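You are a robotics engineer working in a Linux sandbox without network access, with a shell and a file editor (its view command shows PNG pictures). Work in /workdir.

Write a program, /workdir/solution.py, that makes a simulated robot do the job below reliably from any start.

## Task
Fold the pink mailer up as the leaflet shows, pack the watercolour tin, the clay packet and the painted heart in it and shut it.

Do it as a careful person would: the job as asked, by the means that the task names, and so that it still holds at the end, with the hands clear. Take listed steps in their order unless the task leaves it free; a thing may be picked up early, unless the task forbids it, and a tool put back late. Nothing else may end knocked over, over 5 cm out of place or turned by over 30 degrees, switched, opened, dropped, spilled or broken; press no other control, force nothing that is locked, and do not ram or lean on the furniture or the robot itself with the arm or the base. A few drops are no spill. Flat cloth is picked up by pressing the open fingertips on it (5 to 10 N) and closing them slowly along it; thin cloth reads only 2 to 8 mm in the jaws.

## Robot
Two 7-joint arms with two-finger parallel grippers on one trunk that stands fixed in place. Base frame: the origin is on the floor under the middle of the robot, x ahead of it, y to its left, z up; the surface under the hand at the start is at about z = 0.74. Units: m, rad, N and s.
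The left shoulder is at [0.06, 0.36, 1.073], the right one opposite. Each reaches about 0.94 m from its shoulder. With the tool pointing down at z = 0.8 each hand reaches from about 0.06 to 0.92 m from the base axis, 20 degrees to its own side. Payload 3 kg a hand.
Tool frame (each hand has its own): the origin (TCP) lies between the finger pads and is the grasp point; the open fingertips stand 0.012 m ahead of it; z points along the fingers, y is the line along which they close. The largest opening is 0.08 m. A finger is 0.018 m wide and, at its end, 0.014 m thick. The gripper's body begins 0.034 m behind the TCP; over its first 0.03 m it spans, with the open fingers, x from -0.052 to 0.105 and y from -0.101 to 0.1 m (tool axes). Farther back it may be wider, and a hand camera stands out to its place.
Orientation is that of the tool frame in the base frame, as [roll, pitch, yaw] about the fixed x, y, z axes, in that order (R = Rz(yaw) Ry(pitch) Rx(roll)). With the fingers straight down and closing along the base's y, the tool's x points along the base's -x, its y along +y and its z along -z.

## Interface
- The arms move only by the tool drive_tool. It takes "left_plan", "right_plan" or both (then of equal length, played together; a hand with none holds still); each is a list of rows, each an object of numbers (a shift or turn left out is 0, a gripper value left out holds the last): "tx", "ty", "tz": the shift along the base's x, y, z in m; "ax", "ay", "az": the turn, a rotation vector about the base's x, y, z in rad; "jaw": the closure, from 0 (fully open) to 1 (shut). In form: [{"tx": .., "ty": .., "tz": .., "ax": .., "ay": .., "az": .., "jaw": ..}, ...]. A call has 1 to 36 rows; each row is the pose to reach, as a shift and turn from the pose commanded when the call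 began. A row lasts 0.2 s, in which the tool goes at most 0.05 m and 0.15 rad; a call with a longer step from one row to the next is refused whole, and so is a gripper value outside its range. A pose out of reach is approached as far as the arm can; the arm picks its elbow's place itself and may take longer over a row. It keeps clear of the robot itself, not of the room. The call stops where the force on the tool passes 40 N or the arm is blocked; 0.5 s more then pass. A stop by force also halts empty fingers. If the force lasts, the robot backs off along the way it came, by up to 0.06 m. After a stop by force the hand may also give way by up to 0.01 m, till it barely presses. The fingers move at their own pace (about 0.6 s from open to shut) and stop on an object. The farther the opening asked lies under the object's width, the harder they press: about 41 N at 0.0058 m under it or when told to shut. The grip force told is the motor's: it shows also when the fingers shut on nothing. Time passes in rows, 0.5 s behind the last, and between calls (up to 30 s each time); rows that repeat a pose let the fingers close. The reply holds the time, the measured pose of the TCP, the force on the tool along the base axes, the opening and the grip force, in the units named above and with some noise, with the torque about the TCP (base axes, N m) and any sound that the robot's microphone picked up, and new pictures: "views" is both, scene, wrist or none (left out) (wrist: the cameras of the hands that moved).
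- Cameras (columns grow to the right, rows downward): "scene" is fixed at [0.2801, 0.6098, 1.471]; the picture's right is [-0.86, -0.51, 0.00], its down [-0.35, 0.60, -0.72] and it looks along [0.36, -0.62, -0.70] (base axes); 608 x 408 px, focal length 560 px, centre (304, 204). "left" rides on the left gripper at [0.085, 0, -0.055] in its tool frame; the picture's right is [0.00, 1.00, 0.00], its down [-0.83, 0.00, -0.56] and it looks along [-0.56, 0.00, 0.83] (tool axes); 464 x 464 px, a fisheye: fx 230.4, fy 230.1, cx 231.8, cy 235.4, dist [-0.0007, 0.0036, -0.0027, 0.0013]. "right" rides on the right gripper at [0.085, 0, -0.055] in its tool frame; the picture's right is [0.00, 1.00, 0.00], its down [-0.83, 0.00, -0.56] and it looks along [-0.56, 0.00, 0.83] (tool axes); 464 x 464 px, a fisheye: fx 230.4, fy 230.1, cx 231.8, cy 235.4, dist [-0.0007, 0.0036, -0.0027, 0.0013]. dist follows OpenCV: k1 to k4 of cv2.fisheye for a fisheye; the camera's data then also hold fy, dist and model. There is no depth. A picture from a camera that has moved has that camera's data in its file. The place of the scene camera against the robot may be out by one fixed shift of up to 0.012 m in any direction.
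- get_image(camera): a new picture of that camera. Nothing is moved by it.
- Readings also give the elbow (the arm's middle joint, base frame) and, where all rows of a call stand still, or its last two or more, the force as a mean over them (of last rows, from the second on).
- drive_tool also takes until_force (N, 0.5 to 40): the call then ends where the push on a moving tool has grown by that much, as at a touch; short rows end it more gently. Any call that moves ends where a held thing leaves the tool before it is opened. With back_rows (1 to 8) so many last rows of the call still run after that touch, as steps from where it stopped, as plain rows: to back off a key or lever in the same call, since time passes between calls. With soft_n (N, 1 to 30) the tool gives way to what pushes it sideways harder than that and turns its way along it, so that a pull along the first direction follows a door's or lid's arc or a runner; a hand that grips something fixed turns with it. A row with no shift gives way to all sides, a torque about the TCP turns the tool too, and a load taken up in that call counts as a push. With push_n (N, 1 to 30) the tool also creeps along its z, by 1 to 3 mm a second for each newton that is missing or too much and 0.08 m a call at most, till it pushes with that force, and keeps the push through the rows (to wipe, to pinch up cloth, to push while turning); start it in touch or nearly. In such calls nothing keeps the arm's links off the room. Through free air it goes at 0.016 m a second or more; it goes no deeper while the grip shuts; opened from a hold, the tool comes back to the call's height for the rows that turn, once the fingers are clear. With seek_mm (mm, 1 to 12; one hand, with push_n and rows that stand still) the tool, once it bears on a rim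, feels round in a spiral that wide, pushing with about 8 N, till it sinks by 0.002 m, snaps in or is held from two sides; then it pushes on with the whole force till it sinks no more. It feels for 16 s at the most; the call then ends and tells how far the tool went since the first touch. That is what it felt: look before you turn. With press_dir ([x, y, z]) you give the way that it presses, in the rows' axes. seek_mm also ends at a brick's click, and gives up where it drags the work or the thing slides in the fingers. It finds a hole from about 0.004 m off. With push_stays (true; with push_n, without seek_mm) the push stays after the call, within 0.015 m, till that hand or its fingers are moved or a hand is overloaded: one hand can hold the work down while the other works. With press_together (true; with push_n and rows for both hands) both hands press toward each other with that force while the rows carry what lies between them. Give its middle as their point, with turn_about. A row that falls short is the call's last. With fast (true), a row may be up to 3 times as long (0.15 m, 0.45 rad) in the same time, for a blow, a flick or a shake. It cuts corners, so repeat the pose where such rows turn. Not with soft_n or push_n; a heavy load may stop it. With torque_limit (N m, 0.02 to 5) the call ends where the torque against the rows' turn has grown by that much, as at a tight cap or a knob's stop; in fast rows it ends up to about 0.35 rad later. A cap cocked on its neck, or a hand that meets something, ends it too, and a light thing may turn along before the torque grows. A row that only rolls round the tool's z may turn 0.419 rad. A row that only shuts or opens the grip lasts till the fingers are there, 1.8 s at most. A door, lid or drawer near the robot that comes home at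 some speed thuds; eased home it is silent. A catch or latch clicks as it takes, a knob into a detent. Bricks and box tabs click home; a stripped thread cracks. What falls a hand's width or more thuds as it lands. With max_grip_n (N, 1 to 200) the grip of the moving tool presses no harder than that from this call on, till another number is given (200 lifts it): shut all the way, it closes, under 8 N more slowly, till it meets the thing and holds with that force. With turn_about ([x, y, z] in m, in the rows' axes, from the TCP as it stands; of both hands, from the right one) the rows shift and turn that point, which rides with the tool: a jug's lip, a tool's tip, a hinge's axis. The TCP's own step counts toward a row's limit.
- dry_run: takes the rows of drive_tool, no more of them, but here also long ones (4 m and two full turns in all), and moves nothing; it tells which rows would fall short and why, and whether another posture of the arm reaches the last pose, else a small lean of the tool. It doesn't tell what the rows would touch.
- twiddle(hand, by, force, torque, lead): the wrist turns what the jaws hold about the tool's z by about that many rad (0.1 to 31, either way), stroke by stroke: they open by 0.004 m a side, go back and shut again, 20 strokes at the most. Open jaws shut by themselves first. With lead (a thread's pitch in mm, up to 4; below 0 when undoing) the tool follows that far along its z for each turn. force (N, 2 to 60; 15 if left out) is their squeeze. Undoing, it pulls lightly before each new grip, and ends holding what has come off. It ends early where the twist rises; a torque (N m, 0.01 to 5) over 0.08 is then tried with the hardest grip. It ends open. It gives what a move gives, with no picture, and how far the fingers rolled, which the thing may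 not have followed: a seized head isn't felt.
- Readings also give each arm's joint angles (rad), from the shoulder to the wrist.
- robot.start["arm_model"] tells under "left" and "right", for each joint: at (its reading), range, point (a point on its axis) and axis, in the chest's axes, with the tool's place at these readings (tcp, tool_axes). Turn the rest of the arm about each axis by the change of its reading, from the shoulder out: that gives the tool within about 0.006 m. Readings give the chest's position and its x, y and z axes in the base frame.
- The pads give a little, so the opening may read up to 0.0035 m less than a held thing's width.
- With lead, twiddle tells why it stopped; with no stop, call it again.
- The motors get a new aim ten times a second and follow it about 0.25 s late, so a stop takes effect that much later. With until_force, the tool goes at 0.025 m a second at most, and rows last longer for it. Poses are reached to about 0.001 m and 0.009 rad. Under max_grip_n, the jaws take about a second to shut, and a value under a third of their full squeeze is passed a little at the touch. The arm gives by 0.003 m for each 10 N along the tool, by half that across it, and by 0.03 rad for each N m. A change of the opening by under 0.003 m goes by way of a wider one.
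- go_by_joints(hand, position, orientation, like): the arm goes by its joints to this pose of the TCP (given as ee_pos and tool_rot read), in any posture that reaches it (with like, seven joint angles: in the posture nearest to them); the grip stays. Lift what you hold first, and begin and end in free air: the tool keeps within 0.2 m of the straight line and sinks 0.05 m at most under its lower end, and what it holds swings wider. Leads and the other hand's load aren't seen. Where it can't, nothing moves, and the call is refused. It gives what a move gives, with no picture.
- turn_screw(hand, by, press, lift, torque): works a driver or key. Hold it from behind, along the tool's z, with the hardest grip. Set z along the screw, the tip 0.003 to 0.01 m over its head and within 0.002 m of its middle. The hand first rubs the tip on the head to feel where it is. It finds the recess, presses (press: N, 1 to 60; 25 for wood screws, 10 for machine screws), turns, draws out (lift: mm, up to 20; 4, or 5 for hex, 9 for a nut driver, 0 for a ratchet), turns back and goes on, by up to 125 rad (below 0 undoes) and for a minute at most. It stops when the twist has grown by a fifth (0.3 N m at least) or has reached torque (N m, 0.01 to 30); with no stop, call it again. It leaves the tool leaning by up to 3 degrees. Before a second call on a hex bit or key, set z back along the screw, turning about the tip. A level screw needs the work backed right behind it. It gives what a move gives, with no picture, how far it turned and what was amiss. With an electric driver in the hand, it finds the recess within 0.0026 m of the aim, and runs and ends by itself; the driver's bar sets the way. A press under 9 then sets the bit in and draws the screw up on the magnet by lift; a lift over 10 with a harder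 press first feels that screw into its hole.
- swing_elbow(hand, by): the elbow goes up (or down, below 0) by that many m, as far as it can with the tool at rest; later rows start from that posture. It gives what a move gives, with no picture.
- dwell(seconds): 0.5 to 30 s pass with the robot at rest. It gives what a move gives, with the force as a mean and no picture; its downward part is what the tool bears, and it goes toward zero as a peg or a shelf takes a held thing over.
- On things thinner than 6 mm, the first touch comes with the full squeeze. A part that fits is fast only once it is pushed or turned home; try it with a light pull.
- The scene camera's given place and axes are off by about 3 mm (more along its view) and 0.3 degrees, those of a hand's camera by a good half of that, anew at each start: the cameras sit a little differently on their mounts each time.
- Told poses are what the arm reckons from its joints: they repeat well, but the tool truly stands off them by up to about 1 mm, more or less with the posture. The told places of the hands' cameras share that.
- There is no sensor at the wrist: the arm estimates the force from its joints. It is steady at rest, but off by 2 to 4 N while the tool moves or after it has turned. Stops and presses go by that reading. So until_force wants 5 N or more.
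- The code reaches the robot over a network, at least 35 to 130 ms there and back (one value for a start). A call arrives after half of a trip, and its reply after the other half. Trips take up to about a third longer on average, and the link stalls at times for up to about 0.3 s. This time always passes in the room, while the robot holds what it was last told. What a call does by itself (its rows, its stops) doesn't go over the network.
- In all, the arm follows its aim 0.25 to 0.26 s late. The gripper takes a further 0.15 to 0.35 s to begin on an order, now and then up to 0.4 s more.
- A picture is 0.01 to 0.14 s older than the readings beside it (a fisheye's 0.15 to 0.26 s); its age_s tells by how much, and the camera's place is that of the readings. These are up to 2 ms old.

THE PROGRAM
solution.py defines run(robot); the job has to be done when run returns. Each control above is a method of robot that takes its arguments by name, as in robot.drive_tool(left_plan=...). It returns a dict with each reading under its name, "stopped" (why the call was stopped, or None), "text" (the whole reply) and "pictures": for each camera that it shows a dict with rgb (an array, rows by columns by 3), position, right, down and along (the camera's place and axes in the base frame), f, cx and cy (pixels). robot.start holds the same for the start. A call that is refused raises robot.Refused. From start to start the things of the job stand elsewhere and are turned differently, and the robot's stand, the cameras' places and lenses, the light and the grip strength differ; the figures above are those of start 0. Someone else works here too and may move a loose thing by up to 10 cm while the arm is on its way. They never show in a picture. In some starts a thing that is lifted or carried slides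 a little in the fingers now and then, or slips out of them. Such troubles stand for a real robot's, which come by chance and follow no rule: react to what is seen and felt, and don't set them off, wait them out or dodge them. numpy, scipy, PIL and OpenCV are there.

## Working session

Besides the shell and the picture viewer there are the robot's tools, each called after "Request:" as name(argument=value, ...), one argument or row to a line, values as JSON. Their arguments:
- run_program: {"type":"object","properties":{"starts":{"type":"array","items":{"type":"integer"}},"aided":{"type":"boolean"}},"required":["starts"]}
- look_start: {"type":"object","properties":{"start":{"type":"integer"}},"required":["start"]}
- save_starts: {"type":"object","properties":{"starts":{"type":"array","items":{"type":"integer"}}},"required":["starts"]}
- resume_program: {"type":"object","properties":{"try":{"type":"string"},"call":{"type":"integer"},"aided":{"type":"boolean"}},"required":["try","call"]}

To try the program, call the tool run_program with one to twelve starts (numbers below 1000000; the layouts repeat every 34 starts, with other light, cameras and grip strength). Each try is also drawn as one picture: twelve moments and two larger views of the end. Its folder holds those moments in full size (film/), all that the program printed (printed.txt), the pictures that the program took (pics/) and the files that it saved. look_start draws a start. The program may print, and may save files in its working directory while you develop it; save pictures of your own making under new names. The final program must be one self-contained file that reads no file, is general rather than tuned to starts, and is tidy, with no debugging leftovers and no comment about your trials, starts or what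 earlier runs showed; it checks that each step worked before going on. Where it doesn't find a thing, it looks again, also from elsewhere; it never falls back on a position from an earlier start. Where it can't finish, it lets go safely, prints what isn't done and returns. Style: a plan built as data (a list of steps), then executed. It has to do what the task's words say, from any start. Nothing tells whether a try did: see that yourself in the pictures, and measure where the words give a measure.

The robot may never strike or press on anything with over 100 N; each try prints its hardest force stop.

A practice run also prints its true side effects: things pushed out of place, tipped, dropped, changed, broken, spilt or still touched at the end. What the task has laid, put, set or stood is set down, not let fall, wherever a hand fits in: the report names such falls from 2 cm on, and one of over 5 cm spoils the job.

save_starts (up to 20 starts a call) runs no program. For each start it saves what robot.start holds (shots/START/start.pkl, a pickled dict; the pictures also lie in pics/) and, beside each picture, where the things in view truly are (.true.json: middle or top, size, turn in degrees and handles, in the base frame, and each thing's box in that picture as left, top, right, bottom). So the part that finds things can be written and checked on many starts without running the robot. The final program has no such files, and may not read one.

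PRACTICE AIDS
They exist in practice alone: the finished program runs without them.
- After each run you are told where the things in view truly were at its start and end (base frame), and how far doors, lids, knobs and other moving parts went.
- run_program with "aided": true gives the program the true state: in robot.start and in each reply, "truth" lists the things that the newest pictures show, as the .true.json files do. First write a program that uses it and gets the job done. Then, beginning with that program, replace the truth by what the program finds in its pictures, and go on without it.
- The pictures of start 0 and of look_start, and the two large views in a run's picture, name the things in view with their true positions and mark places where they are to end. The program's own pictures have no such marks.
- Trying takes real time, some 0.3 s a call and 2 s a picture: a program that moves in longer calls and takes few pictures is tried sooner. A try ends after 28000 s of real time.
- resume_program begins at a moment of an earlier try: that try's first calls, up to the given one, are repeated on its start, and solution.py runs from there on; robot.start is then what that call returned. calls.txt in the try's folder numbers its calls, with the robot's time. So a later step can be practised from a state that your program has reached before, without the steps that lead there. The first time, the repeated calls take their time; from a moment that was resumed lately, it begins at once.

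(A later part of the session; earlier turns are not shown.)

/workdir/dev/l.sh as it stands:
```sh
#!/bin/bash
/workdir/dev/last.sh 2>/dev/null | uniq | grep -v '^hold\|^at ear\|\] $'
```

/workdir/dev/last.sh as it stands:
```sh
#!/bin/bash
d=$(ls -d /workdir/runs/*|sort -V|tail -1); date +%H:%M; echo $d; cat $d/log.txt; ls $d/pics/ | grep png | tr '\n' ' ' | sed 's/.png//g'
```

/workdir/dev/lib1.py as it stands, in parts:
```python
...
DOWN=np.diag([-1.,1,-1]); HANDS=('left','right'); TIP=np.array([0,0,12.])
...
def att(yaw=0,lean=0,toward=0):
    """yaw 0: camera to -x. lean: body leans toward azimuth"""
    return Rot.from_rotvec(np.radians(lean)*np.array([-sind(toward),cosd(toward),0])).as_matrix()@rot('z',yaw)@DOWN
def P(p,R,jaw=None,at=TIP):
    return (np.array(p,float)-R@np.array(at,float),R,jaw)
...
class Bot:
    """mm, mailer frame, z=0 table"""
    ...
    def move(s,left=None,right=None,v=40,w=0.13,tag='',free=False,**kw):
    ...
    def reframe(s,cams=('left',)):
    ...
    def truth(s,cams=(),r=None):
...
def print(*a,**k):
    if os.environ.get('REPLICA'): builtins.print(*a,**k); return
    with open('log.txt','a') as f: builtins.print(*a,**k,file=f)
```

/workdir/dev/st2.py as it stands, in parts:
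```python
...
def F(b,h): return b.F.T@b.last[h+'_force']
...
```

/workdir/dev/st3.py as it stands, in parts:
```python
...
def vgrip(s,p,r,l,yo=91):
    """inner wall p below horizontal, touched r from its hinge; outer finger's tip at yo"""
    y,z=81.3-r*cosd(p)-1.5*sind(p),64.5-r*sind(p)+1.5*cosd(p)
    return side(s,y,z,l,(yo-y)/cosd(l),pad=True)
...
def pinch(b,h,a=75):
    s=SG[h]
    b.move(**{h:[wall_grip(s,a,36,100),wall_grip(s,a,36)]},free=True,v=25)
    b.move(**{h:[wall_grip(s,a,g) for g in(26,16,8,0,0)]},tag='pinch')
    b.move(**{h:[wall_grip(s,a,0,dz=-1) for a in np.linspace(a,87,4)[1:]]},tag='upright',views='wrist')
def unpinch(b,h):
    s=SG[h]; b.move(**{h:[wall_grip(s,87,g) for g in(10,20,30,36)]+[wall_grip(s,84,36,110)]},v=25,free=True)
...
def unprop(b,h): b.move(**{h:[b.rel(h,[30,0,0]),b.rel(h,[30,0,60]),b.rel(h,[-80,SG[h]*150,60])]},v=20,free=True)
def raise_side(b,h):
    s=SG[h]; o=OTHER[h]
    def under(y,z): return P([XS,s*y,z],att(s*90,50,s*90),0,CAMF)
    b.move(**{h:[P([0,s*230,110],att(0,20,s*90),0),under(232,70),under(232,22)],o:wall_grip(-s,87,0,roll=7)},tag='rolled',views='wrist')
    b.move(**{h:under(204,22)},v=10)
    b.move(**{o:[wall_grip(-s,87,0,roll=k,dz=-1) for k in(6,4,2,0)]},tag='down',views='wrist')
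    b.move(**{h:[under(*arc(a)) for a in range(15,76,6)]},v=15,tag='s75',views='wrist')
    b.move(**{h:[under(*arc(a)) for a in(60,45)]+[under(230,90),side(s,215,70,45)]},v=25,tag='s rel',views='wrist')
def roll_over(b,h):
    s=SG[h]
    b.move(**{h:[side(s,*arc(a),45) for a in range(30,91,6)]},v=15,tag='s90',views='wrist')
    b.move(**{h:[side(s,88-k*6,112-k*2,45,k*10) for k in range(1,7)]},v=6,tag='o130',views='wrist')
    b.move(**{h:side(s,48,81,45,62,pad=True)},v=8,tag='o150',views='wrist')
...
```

View /workdir/pics/z.png

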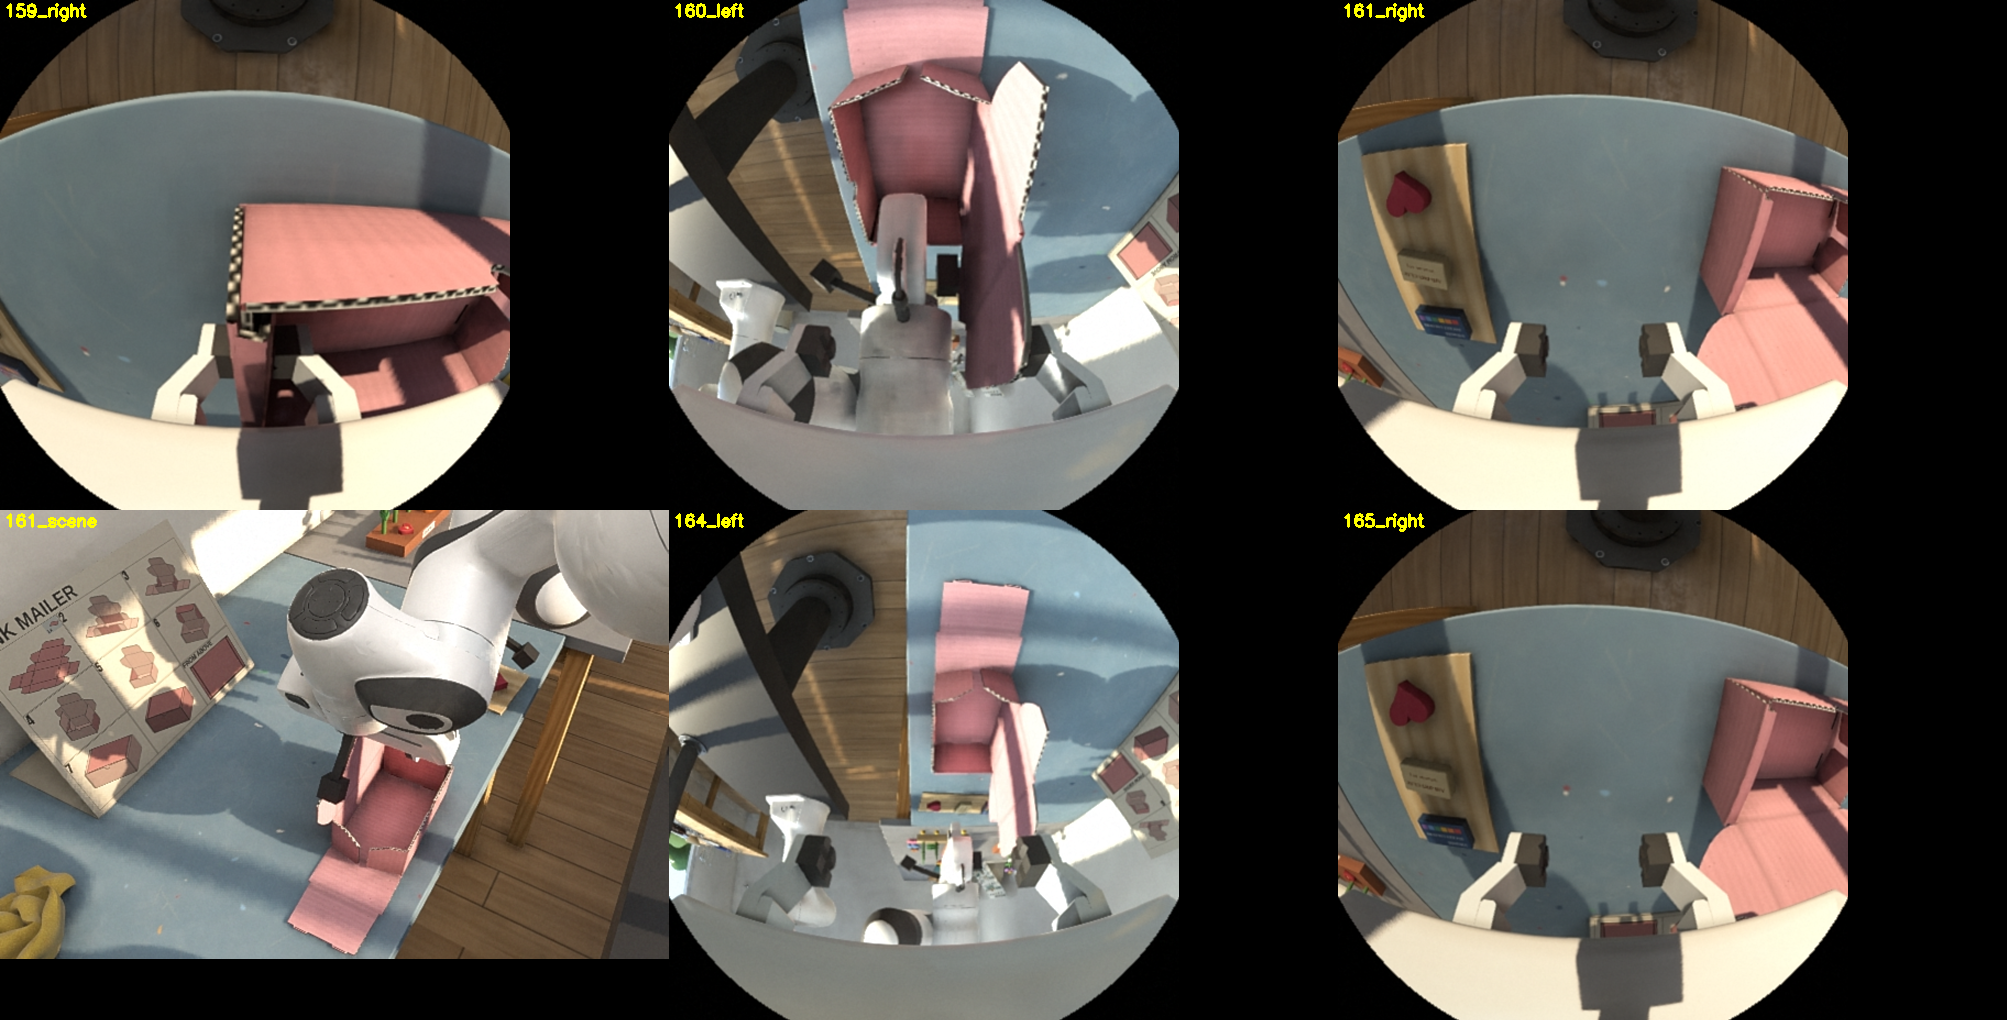

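```bash
cd /workdir/dev; cat > st4.py <<'E'
def assume(b,h,p): b.cmd[h]=(b.o+b.F@p[0],b.F@p[1])
def nip(s,g,l,z=24,y=89.7,jaw=None): 
    p,R,_=P([XS,s*y,z],att(0,l,90*s),g,[0,s*g/2,12]); return p,R,(g if jaw is None else jaw)
def lock2(b,h):
    s=SG[h]
    b.move(**{h:[vgrip(s,p,r,0) for p,r in((62,39),(68,41),(73,42))]},v=5,tag='v73',views='wrist')
    b.move(**{h:[nip(s,19,2,25),nip(s,16,4,25),nip(s,13,6,25)]},v=5,tag='n13',views='wrist')
    b.move(**{h:[nip(s,10,7,25,jaw=0)]*3},v=5,tag='n0',views='wrist')
    b.move(**{h:[nip(s,10,3,25,jaw=0),nip(s,10,0,25,jaw=0)]},v=5,tag='flat',views='wrist')
    b.move(**{h:[P([XS,s*84.7,25],DOWN,13)]*2},tag='loose',views='wrist')
    for z in(19,16,13): b.move(**{h:P([XS,s*84.7,z],DOWN,13)},v=1.5,tag=f'palm{z}',views='wrist')
    b.move(**{h:[P([XS,s*85,28],DOWN,40)]*3+[P([XS,s*85,74],DOWN,40),P([XS,s*200,130],DOWN,40)]},v=20,tag='out',views='wrist')
E
cat lib1.py st2.py st3.py st4.py - > ../solution.py <<'E'
def run(robot):
    b=Bot(robot,(495,75.4,1.7)); assume(b,'right',vgrip(-1,55,36,5)); lock2(b,'right'); unprop(b,'left'); b.truth(['right'])
E
```

```text
(no output)
```

Request:
resume_program(
  try="028_start0",
  call=124,
  aided=true,
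)

```text
start 0: the program ran to its end; ended at 265 s after 11 calls; force stops 0; side effects: none; picture: runs/030_start0/film.png
truly, at the start (base frame, m): pink mailer middle [0.563, 0.075, 0.741], turned -90.0 degrees; watercolour tin middle [0.635, -0.308, 0.754], turned -91.0 degrees; pink mailer inside top [0.567, 0.075, 0.743], turned -90.0 degrees; clay packet middle [0.55, -0.301, 0.754], turned -100.0 degrees; painted heart middle [0.465, -0.294, 0.754], turned -85.0 degrees; pink mailer back wall middle [0.649, 0.075, 0.741], turned to -0.0 degrees (shut 90.0, open 0.0); pink mailer left outer wall middle [0.563, 0.195, 0.741], turned to -0.0 degrees (shut 90.0, open 0.0); pink mailer left back ear middle [0.647, 0.184, 0.741], turned to 0.0 degrees (shut 90.0, open 0.0); pink mailer left wall top middle [0.563, 0.23, 0.741], turned to 0.0 degrees (shut 90.0, open 0.0); pink mailer front wall middle [0.478, 0.075, 0.741], turned to 0.0 degrees (shut 90.0, open 0.0); pink mailer left front ear middle [0.479, 0.184, 0.741], turned to -0.0 degrees (shut 90.0, open 0.0); gift board middle [0.55, -0.301, 0.743], turned -95.0 degrees; pink mailer lid middle [0.732, 0.075, 0.741], turned to -0.0 degrees (shut 90.0, open 0.0); pink mailer left lid wing middle [0.733, 0.175, 0.741], turned to 0.0 degrees (shut 90.0, open 0.0); pink mailer left inner wall middle [0.563, 0.264, 0.741], turned to 0.0 degrees (shut 90.0, open 0.0); pink mailer right back ear middle [0.647, -0.034, 0.741], turned to 0.0 degrees (shut 90.0, open 0.0)
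truly, at the end (base frame, m): pink mailer middle [0.495, 0.074, 0.741], turned -88.0 degrees; watercolour tin middle [0.635, -0.308, 0.754], turned -91.0 degrees; pink mailer inside top [0.499, 0.074, 0.743], turned -88.0 degrees; clay packet middle [0.55, -0.301, 0.754], turned -100.0 degrees; painted heart middle [0.465, -0.294, 0.754], turned -85.0 degrees; pink mailer right lid wing middle [0.549, -0.025, 0.857], turned to 0.0 degrees (shut 90.0, open 0.0); pink mailer right wall top middle [0.498, -0.012, 0.806], turned to 70.9 degrees (shut 90.0, open 0.0); pink mailer right outer wall middle [0.498, -0.015, 0.773], turned to 89.5 degrees (shut 90.0, open 0.0); pink mailer right front ear middle [0.465, -0.012, 0.773], turned to 89.4 degrees (shut 90.0, open 0.0); pink mailer right inner wall middle [0.498, -0.005, 0.776], turned to 103.7 degrees (shut 90.0, open 0.0); pink mailer right back ear middle [0.528, -0.01, 0.771], turned to 89.5 degrees (shut 90.0, open 0.0); pink mailer lid middle [0.546, 0.075, 0.857], turned to 1.5 degrees (shut 90.0, open 0.0); pink mailer tuck flap middle [0.542, 0.075, 0.937], turned to 1.3 degrees (shut 90.0, open 0.0); pink mailer left lid wing middle [0.543, 0.176, 0.857], turned to 0.2 degrees (shut 90.0, open 0.0); gift board middle [0.55, -0.301, 0.743], turned -95.0 degrees; pink mailer front wall middle [0.439, 0.072, 0.773], turned to 85.5 degrees (shut 90.0, open 0.0)
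truly, parts that move: pink mailer back wall turns from 90 (shut) to 0 (open) degrees: -0 at the start, -0 to 91 on the way, 90.9 at the end; pink mailer left outer wall turns from 90 (shut) to 0 (open) degrees: -0 at the start, -0 to 0.8 on the way, -0 at the end; pink mailer left back ear turns from 90 (shut) to 0 (open) degrees: 0 at the start, 0 to 75.4 on the way, 74.9 at the end; pink mailer left wall top turns from 90 (shut) to 0 (open) degrees: 0 at the start, 0 to 0.7 on the way, 0.7 at the end; pink mailer front wall turns from 90 (shut) to 0 (open) degrees: 0 at the start, 0 to 87.1 on the way, 85.5 at the end; pink mailer left front ear turns from 90 (shut) to 0 (open) degrees: -0 at the start, -0 to 75.9 on the way, 75.4 at the end; pink mailer lid turns from 90 (shut) to 0 (open) degrees: -0 at the start, -0 to 2 on the way, 1.5 at the end; pink mailer left lid wing turns from 90 (shut) to 0 (open) degrees: 0 at the start, 0 to 0.2 on the way, 0.2 at the end
```

```bash
/workdir/dev/l.sh
```

```text
23:44
/workdir/runs/030_start0
v73 t=247.8 | r e[0.1 1.8 3.4] F[-4  2  9] g22.1
     T [0 2 0 0 0] BW=91 FW=86 RO=89 RT=97 RI=64 LFE=76 RFE=90 LBE=75 RBE=89 LID=2 TK=1
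n13 t=249.1 | r e[0.4 1.5 3.1] F[-4  2  6] g14.9
     T  RT=76 RI=94
n0 t=250.9 | r e[0.5 0.6 3.3] F[-3  2  8] g13.0
     T [ 1 -1  2  0  1] RT=73 RI=100
flat t=252.5 | r e[0.5 0.4 3.2] F[-1  1  8] g8.9
     T  RT=68 RI=112
loose t=254.2 | r e[0.4 0.2 3.2] F[-1  1  1] g13.2
     T [ 1 -1  0  0  0] RT=71 RI=104
palm19 t=255.7 | r e[0.3 0.3 3.4] F[-4 -1 10] g13.6
palm16 t=256.7 | r e[0.4 0.3 6.4] F[-5 -1 16] g13.6
palm13 t=257.8 | r e[0.5 0.4 9.3] F[-7 -3 24] g13.7
out t=261.1 | r e[-0.3 -0.2  0.6] F[-3  1  0] g39.7
156_right 158_right 159_right 160_right 161_right 162_right 163_right 164_right 165_right 166_right 169_right 
```

```bash
cd /workdir/dev; grep -n "" ../runs/030_start0/calls.txt | tail -12; cat lib1.py st2.py st3.py st4.py - > ../solution.py <<'E'
def run(robot):
    b=Bot(robot,(495,75.4,1.7)); h='right'; s=-1; assume(b,'right',nip(s,10,0,25))
    b.move(**{h:[P([XS,s*84.7,25],DOWN,0)]*2},tag='loose',views='wrist',max_grip_n=5)
    for z in(22,19,16,13): b.move(**{h:P([XS,s*84.7,z],DOWN,0)},v=1.5,tag=f'palm{z}',views='wrist'); print(b.A['RO'],b.A['RT'],b.A['RI'])
    b.move(**{h:[P([XS,s*84.7,13],DOWN,14)]*2},tag='open',views='wrist')
    b.move(**{h:[P([XS,s*85,28],DOWN,40)]*3+[P([XS,s*85,74],DOWN,40),P([XS,s*200,130],DOWN,40)]},v=20,tag='out',views='wrist',max_grip_n=200)
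    unprop(b,'left'); b.truth(['right','left'])
E
```

```text
124:124 246.2 s drive_tool
125:125 247.8 s drive_tool
126:126 249.1 s drive_tool
127:127 250.9 s drive_tool
128:128 252.5 s drive_tool
129:129 254.2 s drive_tool
130:130 255.7 s drive_tool
131:131 256.7 s drive_tool
132:132 257.8 s drive_tool
133:133 261.1 s drive_tool
134:134 264.8 s drive_tool
135:135 264.9 s get_image
```

Request:
resume_program(
  try="030_start0",
  call=128,
  aided=true,
)

```text
start 0: the program ran to its end; ended at 267 s after 10 calls; force stops 0; side effects: none; picture: runs/031_start0/film.png
truly, at the start (base frame, m): pink mailer middle [0.563, 0.075, 0.741], turned -90.0 degrees; watercolour tin middle [0.635, -0.308, 0.754], turned -91.0 degrees; pink mailer inside top [0.567, 0.075, 0.743], turned -90.0 degrees; clay packet middle [0.55, -0.301, 0.754], turned -100.0 degrees; painted heart middle [0.465, -0.294, 0.754], turned -85.0 degrees; pink mailer back wall middle [0.649, 0.075, 0.741], turned to -0.0 degrees (shut 90.0, open 0.0); pink mailer left outer wall middle [0.563, 0.195, 0.741], turned to -0.0 degrees (shut 90.0, open 0.0); pink mailer left back ear middle [0.647, 0.184, 0.741], turned to 0.0 degrees (shut 90.0, open 0.0); pink mailer left wall top middle [0.563, 0.23, 0.741], turned to 0.0 degrees (shut 90.0, open 0.0); pink mailer front wall middle [0.478, 0.075, 0.741], turned to 0.0 degrees (shut 90.0, open 0.0); pink mailer left front ear middle [0.479, 0.184, 0.741], turned to -0.0 degrees (shut 90.0, open 0.0); gift board middle [0.55, -0.301, 0.743], turned -95.0 degrees; pink mailer lid middle [0.732, 0.075, 0.741], turned to -0.0 degrees (shut 90.0, open 0.0); pink mailer left lid wing middle [0.733, 0.175, 0.741], turned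 to 0.0 degrees (shut 90.0, open 0.0); pink mailer left inner wall middle [0.563, 0.264, 0.741], turned to 0.0 degrees (shut 90.0, open 0.0); pink mailer right back ear middle [0.647, -0.034, 0.741], turned to 0.0 degrees (shut 90.0, open 0.0)
truly, at the end (base frame, m): pink mailer middle [0.496, 0.076, 0.741], turned -88.0 degrees; watercolour tin middle [0.635, -0.308, 0.754], turned -91.0 degrees; pink mailer inside top [0.5, 0.076, 0.743], turned -88.0 degrees; clay packet middle [0.55, -0.301, 0.754], turned -100.0 degrees; painted heart middle [0.465, -0.294, 0.754], turned -85.0 degrees; pink mailer right lid wing middle [0.55, -0.023, 0.857], turned to 0.0 degrees (shut 90.0, open 0.0); pink mailer right wall top middle [0.499, -0.009, 0.805], turned to 81.2 degrees (shut 90.0, open 0.0); pink mailer right outer wall middle [0.499, -0.013, 0.773], turned to 89.6 degrees (shut 90.0, open 0.0); pink mailer right front ear middle [0.466, -0.01, 0.773], turned to 89.5 degrees (shut 90.0, open 0.0); pink mailer right inner wall middle [0.499, -0.006, 0.775], turned to 98.0 degrees (shut 90.0, open 0.0); pink mailer lid middle [0.546, 0.077, 0.857], turned to 1.5 degrees (shut 90.0, open 0.0); pink mailer tuck flap middle [0.542, 0.077, 0.937], turned to 1.3 degrees (shut 90.0, open 0.0); pink mailer left lid wing middle [0.543, 0.178, 0.857], turned to 0.2 degrees (shut 90.0, open 0.0); gift board middle [0.55, -0.301, 0.743], turned -95.0 degrees; pink mailer front wall middle [0.44, 0.074, 0.773], turned to 85.5 degrees (shut 90.0, open 0.0); pink mailer back wall middle [0.549, 0.078, 0.773], turned to 91.1 degrees (shut 90.0, open 0.0)
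truly, parts that move: pink mailer back wall turns from 90 (shut) to 0 (open) degrees: -0 at the start, -0 to 91.1 on the way, 91.1 at the end; pink mailer left outer wall turns from 90 (shut) to 0 (open) degrees: -0 at the start, -0 to 0.2 on the way, 0.2 at the end; pink mailer left back ear turns from 90 (shut) to 0 (open) degrees: 0 at the start, 0 to 75.2 on the way, 74.9 at the end; pink mailer left wall top turns from 90 (shut) to 0 (open) degrees: 0 at the start, 0 to 0 on the way, 0 at the end; pink mailer front wall turns from 90 (shut) to 0 (open) degrees: 0 at the start, 0 to 85.8 on the way, 85.5 at the end; pink mailer left front ear turns from 90 (shut) to 0 (open) degrees: -0 at the start, -0 to 75.6 on the way, 75.3 at the end; pink mailer lid turns from 90 (shut) to 0 (open) degrees: -0 at the start, -0 to 2 on the way, 1.5 at the end; pink mailer left lid wing turns from 90 (shut) to 0 (open) degrees: 0 at the start, 0 to 0.2 on the way, 0.2 at the end
```

```bash
/workdir/dev/l.sh
```

```text
23:46
/workdir/runs/031_start0
loose t=253.6 | r e[0.3 0.2 2.1] F[-1  2  6] g9.4
     T  BW=91 FW=86 RO=90 RT=75 RI=105 LFE=75 RFE=90 LBE=75 LID=2 TK=1
   !! palm22 ['heard: click, click']
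palm22 t=254.7 | r e[0.4 0.4 4.4] F[-2  0 11] g9.5
     T  RT=80 RI=100
89.7 80.2 100.1
palm19 t=255.8 | r e[0.4 0.5 4.3] F[-3  0 11] g9.5
89.7 80.5 99.8
palm16 t=256.8 | r e[0.1 0.4 5.6] F[-6 -3 15] g9.5
89.8 81.0 99.3
palm13 t=257.9 | r e[0.2 0.4 8.6] F[-5 -3 21] g9.5
89.7 81.1 99.2
open t=259.6 | r e[1.2 0.6 8.6] F[-3  0  2] g14.5
     T  RI=98
out t=262.9 | r e[-0.6  0.1  0.1] F[-2  1 -1] g40.6
161_right 162_right 163_right 164_right 165_right 166_right 168_right 169_right 171_right 172_left 
```

```bash
cd /workdir/dev
cat > st4.py <<'E'
def assume(b,h,p): b.cmd[h]=(b.o+b.F@p[0],b.F@p[1])
def nip(s,g,l,z=25,y=89.7,jaw=None): 
    p,R,_=P([XS,s*y,z],att(0,l,90*s),g,[0,s*g/2,12]); return p,R,(g if jaw is None else jaw)
def lock_side(b,h):
    s=SG[h]
    b.move(**{h:[vgrip(s,p,38,40) for p in(-10,0)]+[vgrip(s,p,36,l) for p,l in((10,35),(20,30),(25,20),(35,15),(45,10),(55,5))]},v=8,tag='v55',views='wrist')
    b.move(**{h:[vgrip(s,p,r,0) for p,r in((62,38),(68,39),(73,40))]},v=5,tag='v73',views='wrist')
    b.move(**{h:[nip(s,19,2,27),nip(s,16,4,27),nip(s,13,6,27)]},v=5,tag='n13',views='wrist')
    for k in range(4):
        b.move(**{h:[nip(s,10,l,27,jaw=0) for l in(7,7,7,7,3,0)]},v=5,tag='rock',views='wrist')
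        if b.last[h+'_finger_gap']<.0105: break
    b.move(**{h:[P([XS,s*84.7,z],DOWN,0) for z in(27,27,27,17)]},v=1.5,tag='seat',views='wrist',max_grip_n=5)
    b.move(**{h:[P([XS,s*85,28],DOWN,40)]*3+[P([XS,s*85,74],DOWN,40),P([XS,s*200,130],DOWN,40)]},v=20,tag='out',views='wrist',max_grip_n=200)
def second(b):
    b.move(left=P([-20,230,130],DOWN,0),free=True); b.reframe(['right'])
    pinch(b,'right',85); b.reframe(['right']); raise_side(b,'left'); roll_over(b,'left'); lock_side(b,'left'); unpinch(b,'right')
def pack(b):
    b.move(right=P([-20,-230,170],att(45),80),free=True); b.reframe(['left'])
    for n,y,w,off in(('watercolour tin',44,44,10),('clay packet',-2,36,10),('painted heart',-46,40,0)):
        b.truth(['right']); t=b.T[n]; c=b.F.T@(np.array(t['centre'])*1000-b.o); yaw=(t['yaw']-np.degrees(np.arctan2(b.F[1,0],b.F[0,0])))%180
        at=[-off,0,12]
        def g(z,j): return P([c[0],c[1],z],att(yaw),j,at)
        def d(z,j): return P([XS+off,y,z],DOWN,j,at)
        b.move(right=[g(100,66),g(40,66)],free=True); b.move(right=g(14,66),v=8,tag='at')
        b.move(right=[g(14,0)],tag='grip',max_grip_n=25)
        b.move(right=[g(30,0),g(100,0),g(100,0),g(100,0)],v=20,tag='lift')
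        b.move(right=[P([XS-10,-150,100],DOWN,0),d(100,0)],tag='over',views='wrist'); print(b.T.get(n))
        b.move(right=[d(40,0),d(30,0),d(24,0)],v=15,tag='low')
        b.move(right=[d(24,w+8)]*2+[d(100,w+8)],v=25,tag='let',views='wrist'); print(b.T.get(n))
        b.move(right=[P([XS-10,-150,130],DOWN,66),P([-20,-230,170],att(45),66)],free=True)
E
cat lib1.py st2.py st3.py st4.py - > ../solution.py <<'E'
def run(robot):
    b=Bot(robot,(495,75.4,1.7)); second(b); pack(b); b.truth(['scene','left'])
E
tail -4 ../runs/031_start0/calls.txt
```

```text
135 262.9 s drive_tool
136 266.6 s drive_tool
137 266.8 s get_image
138 266.9 s get_image
```

Request:
resume_program(
  try="031_start0",
  call=136,
  aided=true,
)

```text
start 0: the program ran to its end; ended at 333 s after 32 calls; force stops 1, the hardest at 40 N; side effects: gift tin is still touched; picture: runs/032_start0/film.png
truly, at the start (base frame, m): pink mailer middle [0.563, 0.075, 0.741], turned -90.0 degrees; watercolour tin middle [0.635, -0.308, 0.754], turned -91.0 degrees; pink mailer inside top [0.567, 0.075, 0.743], turned -90.0 degrees; clay packet middle [0.55, -0.301, 0.754], turned -100.0 degrees; painted heart middle [0.465, -0.294, 0.754], turned -85.0 degrees; pink mailer back wall middle [0.649, 0.075, 0.741], turned to -0.0 degrees (shut 90.0, open 0.0); pink mailer left outer wall middle [0.563, 0.195, 0.741], turned to -0.0 degrees (shut 90.0, open 0.0); pink mailer left back ear middle [0.647, 0.184, 0.741], turned to 0.0 degrees (shut 90.0, open 0.0); pink mailer left wall top middle [0.563, 0.23, 0.741], turned to 0.0 degrees (shut 90.0, open 0.0); pink mailer front wall middle [0.478, 0.075, 0.741], turned to 0.0 degrees (shut 90.0, open 0.0); pink mailer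 left front ear middle [0.479, 0.184, 0.741], turned to -0.0 degrees (shut 90.0, open 0.0); gift board middle [0.55, -0.301, 0.743], turned -95.0 degrees; pink mailer lid middle [0.732, 0.075, 0.741], turned to -0.0 degrees (shut 90.0, open 0.0); pink mailer left lid wing middle [0.733, 0.175, 0.741], turned to 0.0 degrees (shut 90.0, open 0.0); pink mailer left inner wall middle [0.563, 0.264, 0.741], turned to 0.0 degrees (shut 90.0, open 0.0); pink mailer right back ear middle [0.647, -0.034, 0.741], turned to 0.0 degrees (shut 90.0, open 0.0)
truly, at the end (base frame, m): pink mailer middle [0.496, 0.076, 0.741], turned -88.0 degrees; watercolour tin middle [0.496, 0.07, 0.841], turned -178.0 degrees; pink mailer inside top [0.5, 0.076, 0.743], turned -88.0 degrees; clay packet middle [0.55, -0.301, 0.754], turned -100.0 degrees; painted heart middle [0.465, -0.294, 0.754], turned -85.0 degrees; pink mailer lid middle [0.559, 0.078, 0.857], turned to 1.0 degrees (shut 90.0, open 0.0); pink mailer front wall middle [0.441, 0.074, 0.773], turned to 87.2 degrees (shut 90.0, open 0.0); pink mailer right wall top middle [0.499, -0.01, 0.805], turned to 81.4 degrees (shut 90.0, open 0.0); pink mailer left wall top middle [0.493, 0.161, 0.805], turned to 82.8 degrees (shut 90.0, open 0.0); pink mailer back wall middle [0.553, 0.077, 0.773], turned to 85.2 degrees (shut 90.0, open 0.0); pink mailer right inner wall middle [0.499, -0.006, 0.775], turned to 97.9 degrees (shut 90.0, open 0.0); pink mailer right front ear middle [0.467, -0.01, 0.773], turned to 89.5 degrees (shut 90.0, open 0.0); pink mailer right outer wall middle [0.499, -0.013, 0.773], turned to 89.6 degrees (shut 90.0, open 0.0); pink mailer tuck flap middle [0.563, 0.078, 0.937], turned to 1.2 degrees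 (shut 90.0, open 0.0); pink mailer left inner wall middle [0.493, 0.157, 0.774], turned to 96.5 degrees (shut 90.0, open 0.0); pink mailer right back ear middle [0.531, -0.008, 0.773], turned to 89.4 degrees (shut 90.0, open 0.0)
truly, parts that move: pink mailer back wall turns from 90 (shut) to 0 (open) degrees: -0 at the start, -0 to 91.1 on the way, 85.2 at the end; pink mailer left outer wall turns from 90 (shut) to 0 (open) degrees: -0 at the start, -0 to 90.3 on the way, 89.6 at the end; pink mailer left back ear turns from 90 (shut) to 0 (open) degrees: 0 at the start, 0 to 89.9 on the way, 89.4 at the end; pink mailer left wall top turns from 90 (shut) to 0 (open) degrees: 0 at the start, 0 to 96.4 on the way, 82.8 at the end; pink mailer front wall turns from 90 (shut) to 0 (open) degrees: 0 at the start, 0 to 87.4 on the way, 87.2 at the end; pink mailer left front ear turns from 90 (shut) to 0 (open) degrees: -0 at the start, -0 to 89.9 on the way, 89.4 at the end; pink mailer lid turns from 90 (shut) to 0 (open) degrees: -0 at the start, -0 to 2 on the way, 1 at the end; pink mailer left lid wing turns from 90 (shut) to 0 (open) degrees: 0 at the start, 0 to 0.2 on the way, 0.2 at the end
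```

```bash
/workdir/dev/l.sh
```

```text
23:54
/workdir/runs/032_start0
     T  RO=90 RT=81 RI=98 LFE=75 RFE=90 LBE=75
     frame [496.  76.] 1.7
pinch t=275.8 | r e[ 0.1  0.1 -0.4] F[2 0 0] g2.8
     T  BW=91 FW=86 LID=2
upright t=277.1 | r e[-0.2  0.3  0.5] F[ 2 -2  2] g2.8
     T  FW=87
     frame [496.1  76. ] 1.7
rolled t=281.6 | l e[-0.2  0.7 -0.6] F[1 0 0] g0.0 | r e[-0.2 -0.1 -0.2] F[ 3 -3 -2] g2.8
     T [ 0 -2 14  0  7] RBE=90
down t=284.3 | r e[-0.2 -0.1  0.6] F[ 0 -3  3] g2.8
     T  LO=8 LT=6 LI=5
s75 t=287.2 | l e[-0.1  0.5 -0.6] F[ 3  2 -1] g0.0
     T  BW=86 LO=65 LT=16 LI=8 LFE=86 LBE=86
s rel t=291.9 | l e[-0.5  0.5 -0.3] F[0 0 0] g0.0
     T  LO=28 LT=8 LI=1 LFE=77 LBE=76
s90 t=295.2 | l e[-0.4 -0.1 -0.8] F[0 0 1] g0.0
     T  LO=83 LT=13 LI=5 LFE=89 LBE=88
o130 t=298.3 | l e[-0.1  0.7  0.2] F[-1  0  2] g60.6
     T  LO=90 LT=36 LI=12 LFE=90 LBE=90
o150 t=300.2 | l e[-0.2  0.2 -0.4] F[-3  0  1] g62.4
     T  LT=60 LI=10
v55 t=303.3 | l e[0.  0.2 0.1] F[0 0 3] g32.0
     T  LT=96 LI=48
v73 t=305.1 | l e[ 0.3 -0.4 -0.4] F[ 1 -1  4] g23.4
     T  LI=64
n13 t=306.5 | l e[-0.  -0.2  0.3] F[ 0 -3  4] g14.9
     T  LO=89 LT=76 LI=94
rock t=308.8 | l e[-0.   0.8  0.8] F[-1  1  4] g9.0
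     T  LT=73 LI=107
   !! seat ['heard: click, click']
seat t=311.5 | l e[0.5 0.3 3.8] F[-1  2 10] g9.5
     T  LT=83 LI=97
out t=314.8 | l e[-0.6  0.2 -0.1] F[0 1 0] g40.6
     frame [496.   75.7] 1.7
at t=323.7 | r e[-0.3  0.3  0.6] F[ 0 -2  0] g65.9
grip t=325.8 | r e[-0.3  0.2  0. ] F[ 2 -3  0] g43.4
lift t=327.8 | r e[-1.1 -0.4 -0.1] F[ 3 -2 -3] g43.4
   !! over ['stopped in row 17 (left hand): the force on the tool passed its limit at 40 N (the readings are from after the stop) (hand on the other arm); the commanded pose is now the measured one']
173_right 177_right 178_right 179_left 179_right 181_right 182_left 183_left 185_left 186_left 187_left 188_left 189_left 190_left 191_left 193_left 194_left 197_left 198_right 204_right 205_scene 206_left 207_right 
```

```bash
cd /workdir/dev; sed -i 's/b.move(right=P(\[-20,-230,170\],att(45),80),free=True); b.reframe/b.move(right=P([-20,-230,170],att(45),80),left=P([-20,290,150],att(-90,25,90),80),free=True); b.reframe/' st4.py
cat lib1.py st2.py st3.py st4.py - > ../solution.py <<'E'
def run(robot):
    b=Bot(robot,(496,75.7,1.7)); pack(b); b.truth(['scene','left'])
E
grep -A2 '314.8' ../runs/032_start0/calls.txt
```

```text
156 314.8 s drive_tool
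157 317.3 s drive_tool
158 319.5 s drive_tool
```

Request:
resume_program(
  try="032_start0",
  call=157,
  aided=true,
)

```text
start 0: the program ran to its end; ended at 374 s after 30 calls; force stops 1, the hardest at 40 N; side effects: gift box right roll is still touched; gift heart is still touched; picture: runs/033_start0/film.png
truly, at the start (base frame, m): pink mailer middle [0.563, 0.075, 0.741], turned -90.0 degrees; watercolour tin middle [0.635, -0.308, 0.754], turned -91.0 degrees; pink mailer inside top [0.567, 0.075, 0.743], turned -90.0 degrees; clay packet middle [0.55, -0.301, 0.754], turned -100.0 degrees; painted heart middle [0.465, -0.294, 0.754], turned -85.0 degrees; pink mailer back wall middle [0.649, 0.075, 0.741], turned to -0.0 degrees (shut 90.0, open 0.0); pink mailer left outer wall middle [0.563, 0.195, 0.741], turned to -0.0 degrees (shut 90.0, open 0.0); pink mailer left back ear middle [0.647, 0.184, 0.741], turned to 0.0 degrees (shut 90.0, open 0.0); pink mailer left wall top middle [0.563, 0.23, 0.741], turned to 0.0 degrees (shut 90.0, open 0.0); pink mailer front wall middle [0.478, 0.075, 0.741], turned to 0.0 degrees (shut 90.0, open 0.0); pink mailer left front ear middle [0.479, 0.184, 0.741], turned to -0.0 degrees (shut 90.0, open 0.0); gift board middle [0.55, -0.301, 0.743], turned -95.0 degrees; pink mailer lid middle [0.732, 0.075, 0.741], turned to -0.0 degrees (shut 90.0, open 0.0); pink mailer left lid wing middle [0.733, 0.175, 0.741], turned to 0.0 degrees (shut 90.0, open 0.0); pink mailer left inner wall middle [0.563, 0.264, 0.741], turned to 0.0 degrees (shut 90.0, open 0.0); pink mailer right back ear middle [0.647, -0.034, 0.741], turned to 0.0 degrees (shut 90.0, open 0.0)
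truly, at the end (base frame, m): pink mailer middle [0.491, 0.092, 0.741], turned -89.0 degrees; watercolour tin middle [0.498, 0.121, 0.751], turned -178.0 degrees; pink mailer inside top [0.495, 0.092, 0.743], turned -89.0 degrees; clay packet middle [0.501, 0.072, 0.751], turned -178.0 degrees; painted heart middle [0.491, 0.031, 0.81], turned -179.0 degrees; pink mailer right wall top middle [0.492, 0.007, 0.804], turned to 93.2 degrees (shut 90.0, open 0.0); pink mailer right inner wall middle [0.492, 0.011, 0.773], turned to 86.2 degrees (shut 90.0, open 0.0); pink mailer right outer wall middle [0.492, 0.004, 0.773], turned to 89.5 degrees (shut 90.0, open 0.0); pink mailer right front ear middle [0.461, 0.007, 0.773], turned to 89.4 degrees (shut 90.0, open 0.0); pink mailer right back ear middle [0.525, 0.008, 0.773], turned to 89.4 degrees (shut 90.0, open 0.0); pink mailer right lid wing middle [0.556, -0.007, 0.857], turned to 0.0 degrees (shut 90.0, open 0.0); pink mailer front wall middle [0.436, 0.091, 0.773], turned to 87.2 degrees (shut 90.0, open 0.0); pink mailer back wall middle [0.548, 0.093, 0.773], turned to 85.2 degrees (shut 90.0, open 0.0); pink mailer lid middle [0.554, 0.093, 0.857], turned to 0.6 degrees (shut 90.0, open 0.0); pink mailer left wall top middle [0.49, 0.178, 0.804], turned to 93.6 degrees (shut 90.0, open 0.0); pink mailer left inner wall middle [0.49, 0.174, 0.773], turned to 85.7 degrees (shut 90.0, open 0.0)
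truly, parts that move: pink mailer back wall turns from 90 (shut) to 0 (open) degrees: -0 at the start, -0 to 91.1 on the way, 85.2 at the end; pink mailer left outer wall turns from 90 (shut) to 0 (open) degrees: -0 at the start, -0 to 90.3 on the way, 89.5 at the end; pink mailer left back ear turns from 90 (shut) to 0 (open) degrees: 0 at the start, 0 to 89.9 on the way, 89.4 at the end; pink mailer left wall top turns from 90 (shut) to 0 (open) degrees: 0 at the start, 0 to 96.4 on the way, 93.6 at the end; pink mailer front wall turns from 90 (shut) to 0 (open) degrees: 0 at the start, 0 to 87.4 on the way, 87.2 at the end; pink mailer left front ear turns from 90 (shut) to 0 (open) degrees: -0 at the start, -0 to 89.9 on the way, 89.4 at the end; pink mailer lid turns from 90 (shut) to 0 (open) degrees: -0 at the start, -0 to 1.5 on the way, 0.6 at the end; pink mailer left lid wing turns from 90 (shut) to 0 (open) degrees: 0 at the start, 0 to 0.2 on the way, 0.2 at the end
```

```bash
/workdir/dev/l.sh; cd /workdir; tail -4 runs/033*/calls.txt
```

```text
23:59
/workdir/runs/033_start0
     T  LO=90 RO=90 LT=83 RT=81 RI=98 RFE=90 RBE=89
     frame [496.   75.7] 1.7
at t=324.6 | r e[0.2 0.  0.7] F[ 1 -2 -1] g65.6
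     T  FW=87 LI=96 LFE=89 LBE=89
grip t=326.5 | r e[0.2 0.1 0. ] F[ 2 -3 -2] g43.4
lift t=328.6 | r e[0.4 0.3 0.3] F[ 1 -3 -3] g43.4
over t=332.7 | r e[-0.3  0.7  0.1] F[-1  1  0] g43.4
     T  BW=85
{'name': 'watercolour tin', 'centre': [0.498, 0.12, 0.84], 'size': [0.07, 0.044, 0.016], 'yaw': -178.0, 'tilt': 0, 'foot_top_z': [0.832, 0.848]}
low t=334.5 | r e[0.4 0.6 0.1] F[-2  1 -1] g43.4
     T [-4 13  0 -1  0] LT=94 LI=86
let t=336.6 | r e[-0.1 -0.2  0.1] F[-2  0 -2] g52.4
{'name': 'watercolour tin', 'centre': [0.498, 0.122, 0.751], 'size': [0.07, 0.044, 0.016], 'yaw': -178.0, 'tilt': 0, 'foot_top_z': [0.743, 0.759]}
at t=343.3 | r e[ 0.4 -0.1 -1. ] F[ 2 -2  0] g66.4
grip t=345.6 | r e[ 0.3  0.2 -0.9] F[ 1 -2  0] g35.5
lift t=347.7 | r e[ 0.4  0.4 -0.3] F[ 2 -2 -2] g35.4
over t=352.1 | r e[ 0.7 -0.7 -0.8] F[-2  2 -3] g35.4
{'name': 'clay packet', 'centre': [0.501, 0.073, 0.84], 'size': [0.062, 0.036, 0.016], 'yaw': -178.0, 'tilt': 0, 'foot_top_z': [0.832, 0.848]}
low t=354.7 | r e[ 0.6  0.2 -0.8] F[0 0 0] g35.4
let t=357.0 | r e[ 0.1 -0.2 -0.3] F[-3  1 -3] g44.4
{'name': 'clay packet', 'centre': [0.5, 0.073, 0.751], 'size': [0.062, 0.036, 0.016], 'yaw': -178.0, 'tilt': 0, 'foot_top_z': [0.743, 0.759]}
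at t=364.3 | r e[-0.6  0.4  0.3] F[ 2 -1  0] g66.4
grip t=366.4 | r e[-0.6  0.4  0.3] F[ 2 -1  0] g38.9
lift t=368.5 | r e[-1.2 -0.1  0.5] F[ 2 -2 -1] g38.9
over t=372.4 | r e[-0.6 -0.   0.8] F[-2  0 -1] g38.9
{'name': 'painted heart', 'centre': [0.49, 0.029, 0.84], 'size': [0.049, 0.04, 0.016], 'yaw': -178.0, 'tilt': 0, 'foot_top_z': [0.832, 0.849]}
   !! low ['stopped in row 5 (right hand): the force on the tool passed its limit at 40 N (the readings are from after the stop); the commanded pose is now the measured one']
     T [-5 16  0 -1  0] RT=93 RI=86
199_left 200_right 206_right 208_right 210_right 216_right 218_right 220_right 226_right 228_scene 229_left 230_right 
184 373.9 s drive_tool
185 374.1 s get_image
186 374.2 s get_image
187 374.4 s get_image
```

```bash
cd /workdir/dev
python3 - <<'E'
s=open('st4.py').read()
s=s[:s.index('def pack')]+'''def press_top(b,h):
    s=SG[h]
    b.move(**{h:[P([XS,s*84,110],DOWN,0),P([XS,s*72,72],DOWN,0)]},free=True)
    for z in(65,63,61): b.move(**{h:P([XS,s*72,z],DOWN,0)},v=1.5,tag='top',views='wrist')
    b.move(**{h:[P([XS,s*84,110],DOWN,0),P([-20,s*290,150],DOWN,80)]},free=True,tag='up',views='wrist')
def pack(b):
    b.move(right=P([-20,-230,170],att(45),80),left=P([-20,290,150],att(-90,25,90),80),free=True); b.reframe(['left'])
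    for n,y0,y,w,off in(('watercolour tin',24,24,44,10),('clay packet',-22,8.5,36,10),('painted heart',-31.5,-31.5,39,0)):
        b.truth(['right']); t=b.T[n]; c=b.F.T@(np.array(t['centre'])*1000-b.o); yaw=(t['yaw']-np.degrees(np.arctan2(b.F[1,0],b.F[0,0])))%180
        at=[-off,0,12]
        def g(z,j): return P([c[0],c[1],z],att(yaw),j,at)
        def d(y,z,j): return P([XS+off,y,z],DOWN,j,at)
        b.move(right=[g(100,66),g(40,66)],free=True); b.move(right=g(14.5,66),v=8)
        b.move(right=[g(14.5,0)],tag='grip',max_grip_n=25)
        b.move(right=[g(30,0),g(100,0),P([XS-10,-150,100],DOWN,0),d(y0,100,0)],free=True)
        b.move(right=[d(y0,40,0),d(y0,30,0),d(y0,23,0)],v=15,tag='low')
        if y!=y0: b.move(right=[d(y,23,0)]*3+[d(y-.7,23,0)],v=4,tag='push')
        b.move(right=[d(y,23,w+4)]*2+[d(y,100,w+4)],v=25,tag='let',views='wrist')
        for k,t in b.T.items():
            if k[:4] in('wate','clay','pain'): print('    ',k,b.F.T@(np.array(t['centre'])*1000-b.o),t['yaw'],t['tilt'])
        b.move(right=[P([XS-10,-150,130],DOWN,66),P([-20,-230,170],att(45),66)],free=True)
'''
open('st4.py','w').write(s)
E
cat lib1.py st2.py st3.py st4.py - > ../solution.py <<'E'
def run(robot):
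    b=Bot(robot,(496,75.7,1.7)); b.move(right=P([-20,-290,150],DOWN,80),free=True); press_top(b,'left'); press_top(b,'right'); pack(b); b.truth(['scene','left'])
E
```

```text
(no output)
```

Request:
resume_program(
  try="032_start0",
  call=157,
  aided=true,
)

```text
start 0: the program ran to its end; ended at 398 s after 40 calls; force stops 0; side effects: none; picture: runs/034_start0/film.png
truly, at the start (base frame, m): pink mailer middle [0.563, 0.075, 0.741], turned -90.0 degrees; watercolour tin middle [0.635, -0.308, 0.754], turned -91.0 degrees; pink mailer inside top [0.567, 0.075, 0.743], turned -90.0 degrees; clay packet middle [0.55, -0.301, 0.754], turned -100.0 degrees; painted heart middle [0.465, -0.294, 0.754], turned -85.0 degrees; pink mailer back wall middle [0.649, 0.075, 0.741], turned to -0.0 degrees (shut 90.0, open 0.0); pink mailer left outer wall middle [0.563, 0.195, 0.741], turned to -0.0 degrees (shut 90.0, open 0.0); pink mailer left back ear middle [0.647, 0.184, 0.741], turned to 0.0 degrees (shut 90.0, open 0.0); pink mailer left wall top middle [0.563, 0.23, 0.741], turned to 0.0 degrees (shut 90.0, open 0.0); pink mailer front wall middle [0.478, 0.075, 0.741], turned to 0.0 degrees (shut 90.0, open 0.0); pink mailer left front ear middle [0.479, 0.184, 0.741], turned to -0.0 degrees (shut 90.0, open 0.0); gift board middle [0.55, -0.301, 0.743], turned -95.0 degrees; pink mailer lid middle [0.732, 0.075, 0.741], turned to -0.0 degrees (shut 90.0, open 0.0); pink mailer left lid wing middle [0.733, 0.175, 0.741], turned to 0.0 degrees (shut 90.0, open 0.0); pink mailer left inner wall middle [0.563, 0.264, 0.741], turned to 0.0 degrees (shut 90.0, open 0.0); pink mailer right back ear middle [0.647, -0.034, 0.741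], turned to 0.0 degrees (shut 90.0, open 0.0)
truly, at the end (base frame, m): pink mailer middle [0.496, 0.071, 0.741], turned -88.0 degrees; watercolour tin middle [0.5, 0.12, 0.751], turned -178.0 degrees; pink mailer inside top [0.5, 0.071, 0.743], turned -88.0 degrees; clay packet middle [0.5, 0.079, 0.751], turned -178.0 degrees; painted heart middle [0.491, 0.04, 0.751], turned -179.0 degrees; pink mailer right lid wing middle [0.562, -0.027, 0.857], turned to 0.0 degrees (shut 90.0, open 0.0); pink mailer right wall top middle [0.499, -0.014, 0.805], turned to 84.4 degrees (shut 90.0, open 0.0); pink mailer right outer wall middle [0.499, -0.018, 0.773], turned to 89.5 degrees (shut 90.0, open 0.0); pink mailer right front ear middle [0.467, -0.015, 0.773], turned to 89.4 degrees (shut 90.0, open 0.0); pink mailer right inner wall middle [0.499, -0.011, 0.774], turned to 94.9 degrees (shut 90.0, open 0.0); pink mailer right back ear middle [0.532, -0.013, 0.773], turned to 89.4 degrees (shut 90.0, open 0.0); pink mailer left lid wing middle [0.556, 0.173, 0.857], turned to 0.2 degrees (shut 90.0, open 0.0); pink mailer left wall top middle [0.494, 0.156, 0.805], turned to 83.0 degrees (shut 90.0, open 0.0); gift board middle [0.55, -0.301, 0.743], turned -95.0 degrees; pink mailer tuck flap middle [0.564, 0.073, 0.937], turned to 1.2 degrees (shut 90.0, open 0.0); pink mailer left outer wall middle [0.494, 0.159, 0.773], turned to 89.6 degrees (shut 90.0, open 0.0)
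truly, parts that move: pink mailer back wall turns from 90 (shut) to 0 (open) degrees: -0 at the start, -0 to 85.2 on the way, 85.2 at the end; pink mailer left outer wall turns from 90 (shut) to 0 (open) degrees: -0 at the start, -0 to 89.9 on the way, 89.6 at the end; pink mailer left back ear turns from 90 (shut) to 0 (open) degrees: 0 at the start, 0 to 89.4 on the way, 89.4 at the end; pink mailer left wall top turns from 90 (shut) to 0 (open) degrees: 0 at the start, 0 to 83 on the way, 83 at the end; pink mailer front wall turns from 90 (shut) to 0 (open) degrees: 0 at the start, 0 to 87.2 on the way, 87.2 at the end; pink mailer left front ear turns from 90 (shut) to 0 (open) degrees: -0 at the start, -0 to 89.5 on the way, 89.4 at the end; pink mailer lid turns from 90 (shut) to 0 (open) degrees: -0 at the start, -0 to 1 on the way, 1 at the end; pink mailer left lid wing turns from 90 (shut) to 0 (open) degrees: 0 at the start, 0 to 0.2 on the way, 0.2 at the end
```

```bash
/workdir/dev/l.sh; cd /workdir; tail -4 runs/034*/calls.txt
```

```text
00:03
/workdir/runs/034_start0
top t=323.9 | l e[0.2 0.1 1.7] F[-1  1  3] g0.0
     T  BW=85 FW=87 LO=90 LT=83 RT=81 LI=96 RI=98 LFE=90 RFE=90
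top t=325.1 | l e[ 0.6 -0.1  2.8] F[-3  1  6] g0.0
top t=326.2 | l e[ 0.6 -0.3  4.3] F[-2  0  9] g0.0
up t=328.6 | l e[0. 0. 0.] F[0 1 0] g79.6
     T [0 1 0 0 0] RO=90 RBE=89
top t=332.8 | r e[-0.1 -0.9  1.7] F[-1  4  8] g0.0
top t=333.9 | r e[-0.  -0.2  3.1] F[-3  1 12] g0.0
top t=334.9 | r e[-0.   0.   4.7] F[-3  1 14] g0.0
     T [0 2 0 0 0] RT=84 RI=95
up t=337.2 | r e[0. 0. 0.] F[-2  2 -1] g79.9
     T  LBE=89
     frame [496.3  76. ] 1.7
grip t=346.8 | r e[ 0.2 -0.4  0. ] F[ 0 -3  1] g43.4
low t=353.5 | r e[ 0.6 -0.2 -0.1] F[-1  0  0] g43.4
let t=355.8 | r e[ 0.3 -0.6 -0.4] F[-2  0 -1] g48.4
     watercolour tin [ 4.4 23.9 11. ] -178.0 0
     clay packet [  42.3 -378.4   14. ] -100.0 0
     painted heart [ -42.4 -368.9   14. ] -85.0 0
grip t=364.7 | r e[0.  0.4 0.5] F[ 0 -2  0] g35.5
low t=371.1 | r e[-0.1 -0.9 -0.1] F[-2  1  2] g35.5
push t=373.9 | r e[ 0.  -0.6 -0.4] F[-3  0  0] g35.5
let t=376.0 | r e[-0.2 -0.9  0. ] F[-1  0 -1] g40.6
     watercolour tin [ 5.1 47.9 11. ] -178.0 0
     clay packet [ 3.9  6.9 11. ] -178.0 0
     painted heart [ -42.4 -368.9   14. ] -85.0 0
grip t=385.3 | r e[-0.3  0.   0.2] F[ 2 -2  2] g38.9
low t=391.7 | r e[-0.1 -0.7  0.1] F[-2  0  1] g38.9
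let t=394.7 | r e[ 0.1 -1.1  0.1] F[-2  0  0] g43.3
     watercolour tin [ 5.  43.9 11. ] -178.0 0
     clay packet [ 3.8  2.9 11. ] -178.0 0
     painted heart [ -6.4 -35.8  11. ] -179.0 0
201_left 202_left 203_left 204_left 206_right 208_right 209_right 210_right 212_left 213_right 220_right 222_right 230_right 232_right 239_right 241_scene 242_left 
194 394.7 s drive_tool
195 397.6 s drive_tool
196 397.7 s get_image
197 397.9 s get_image
```

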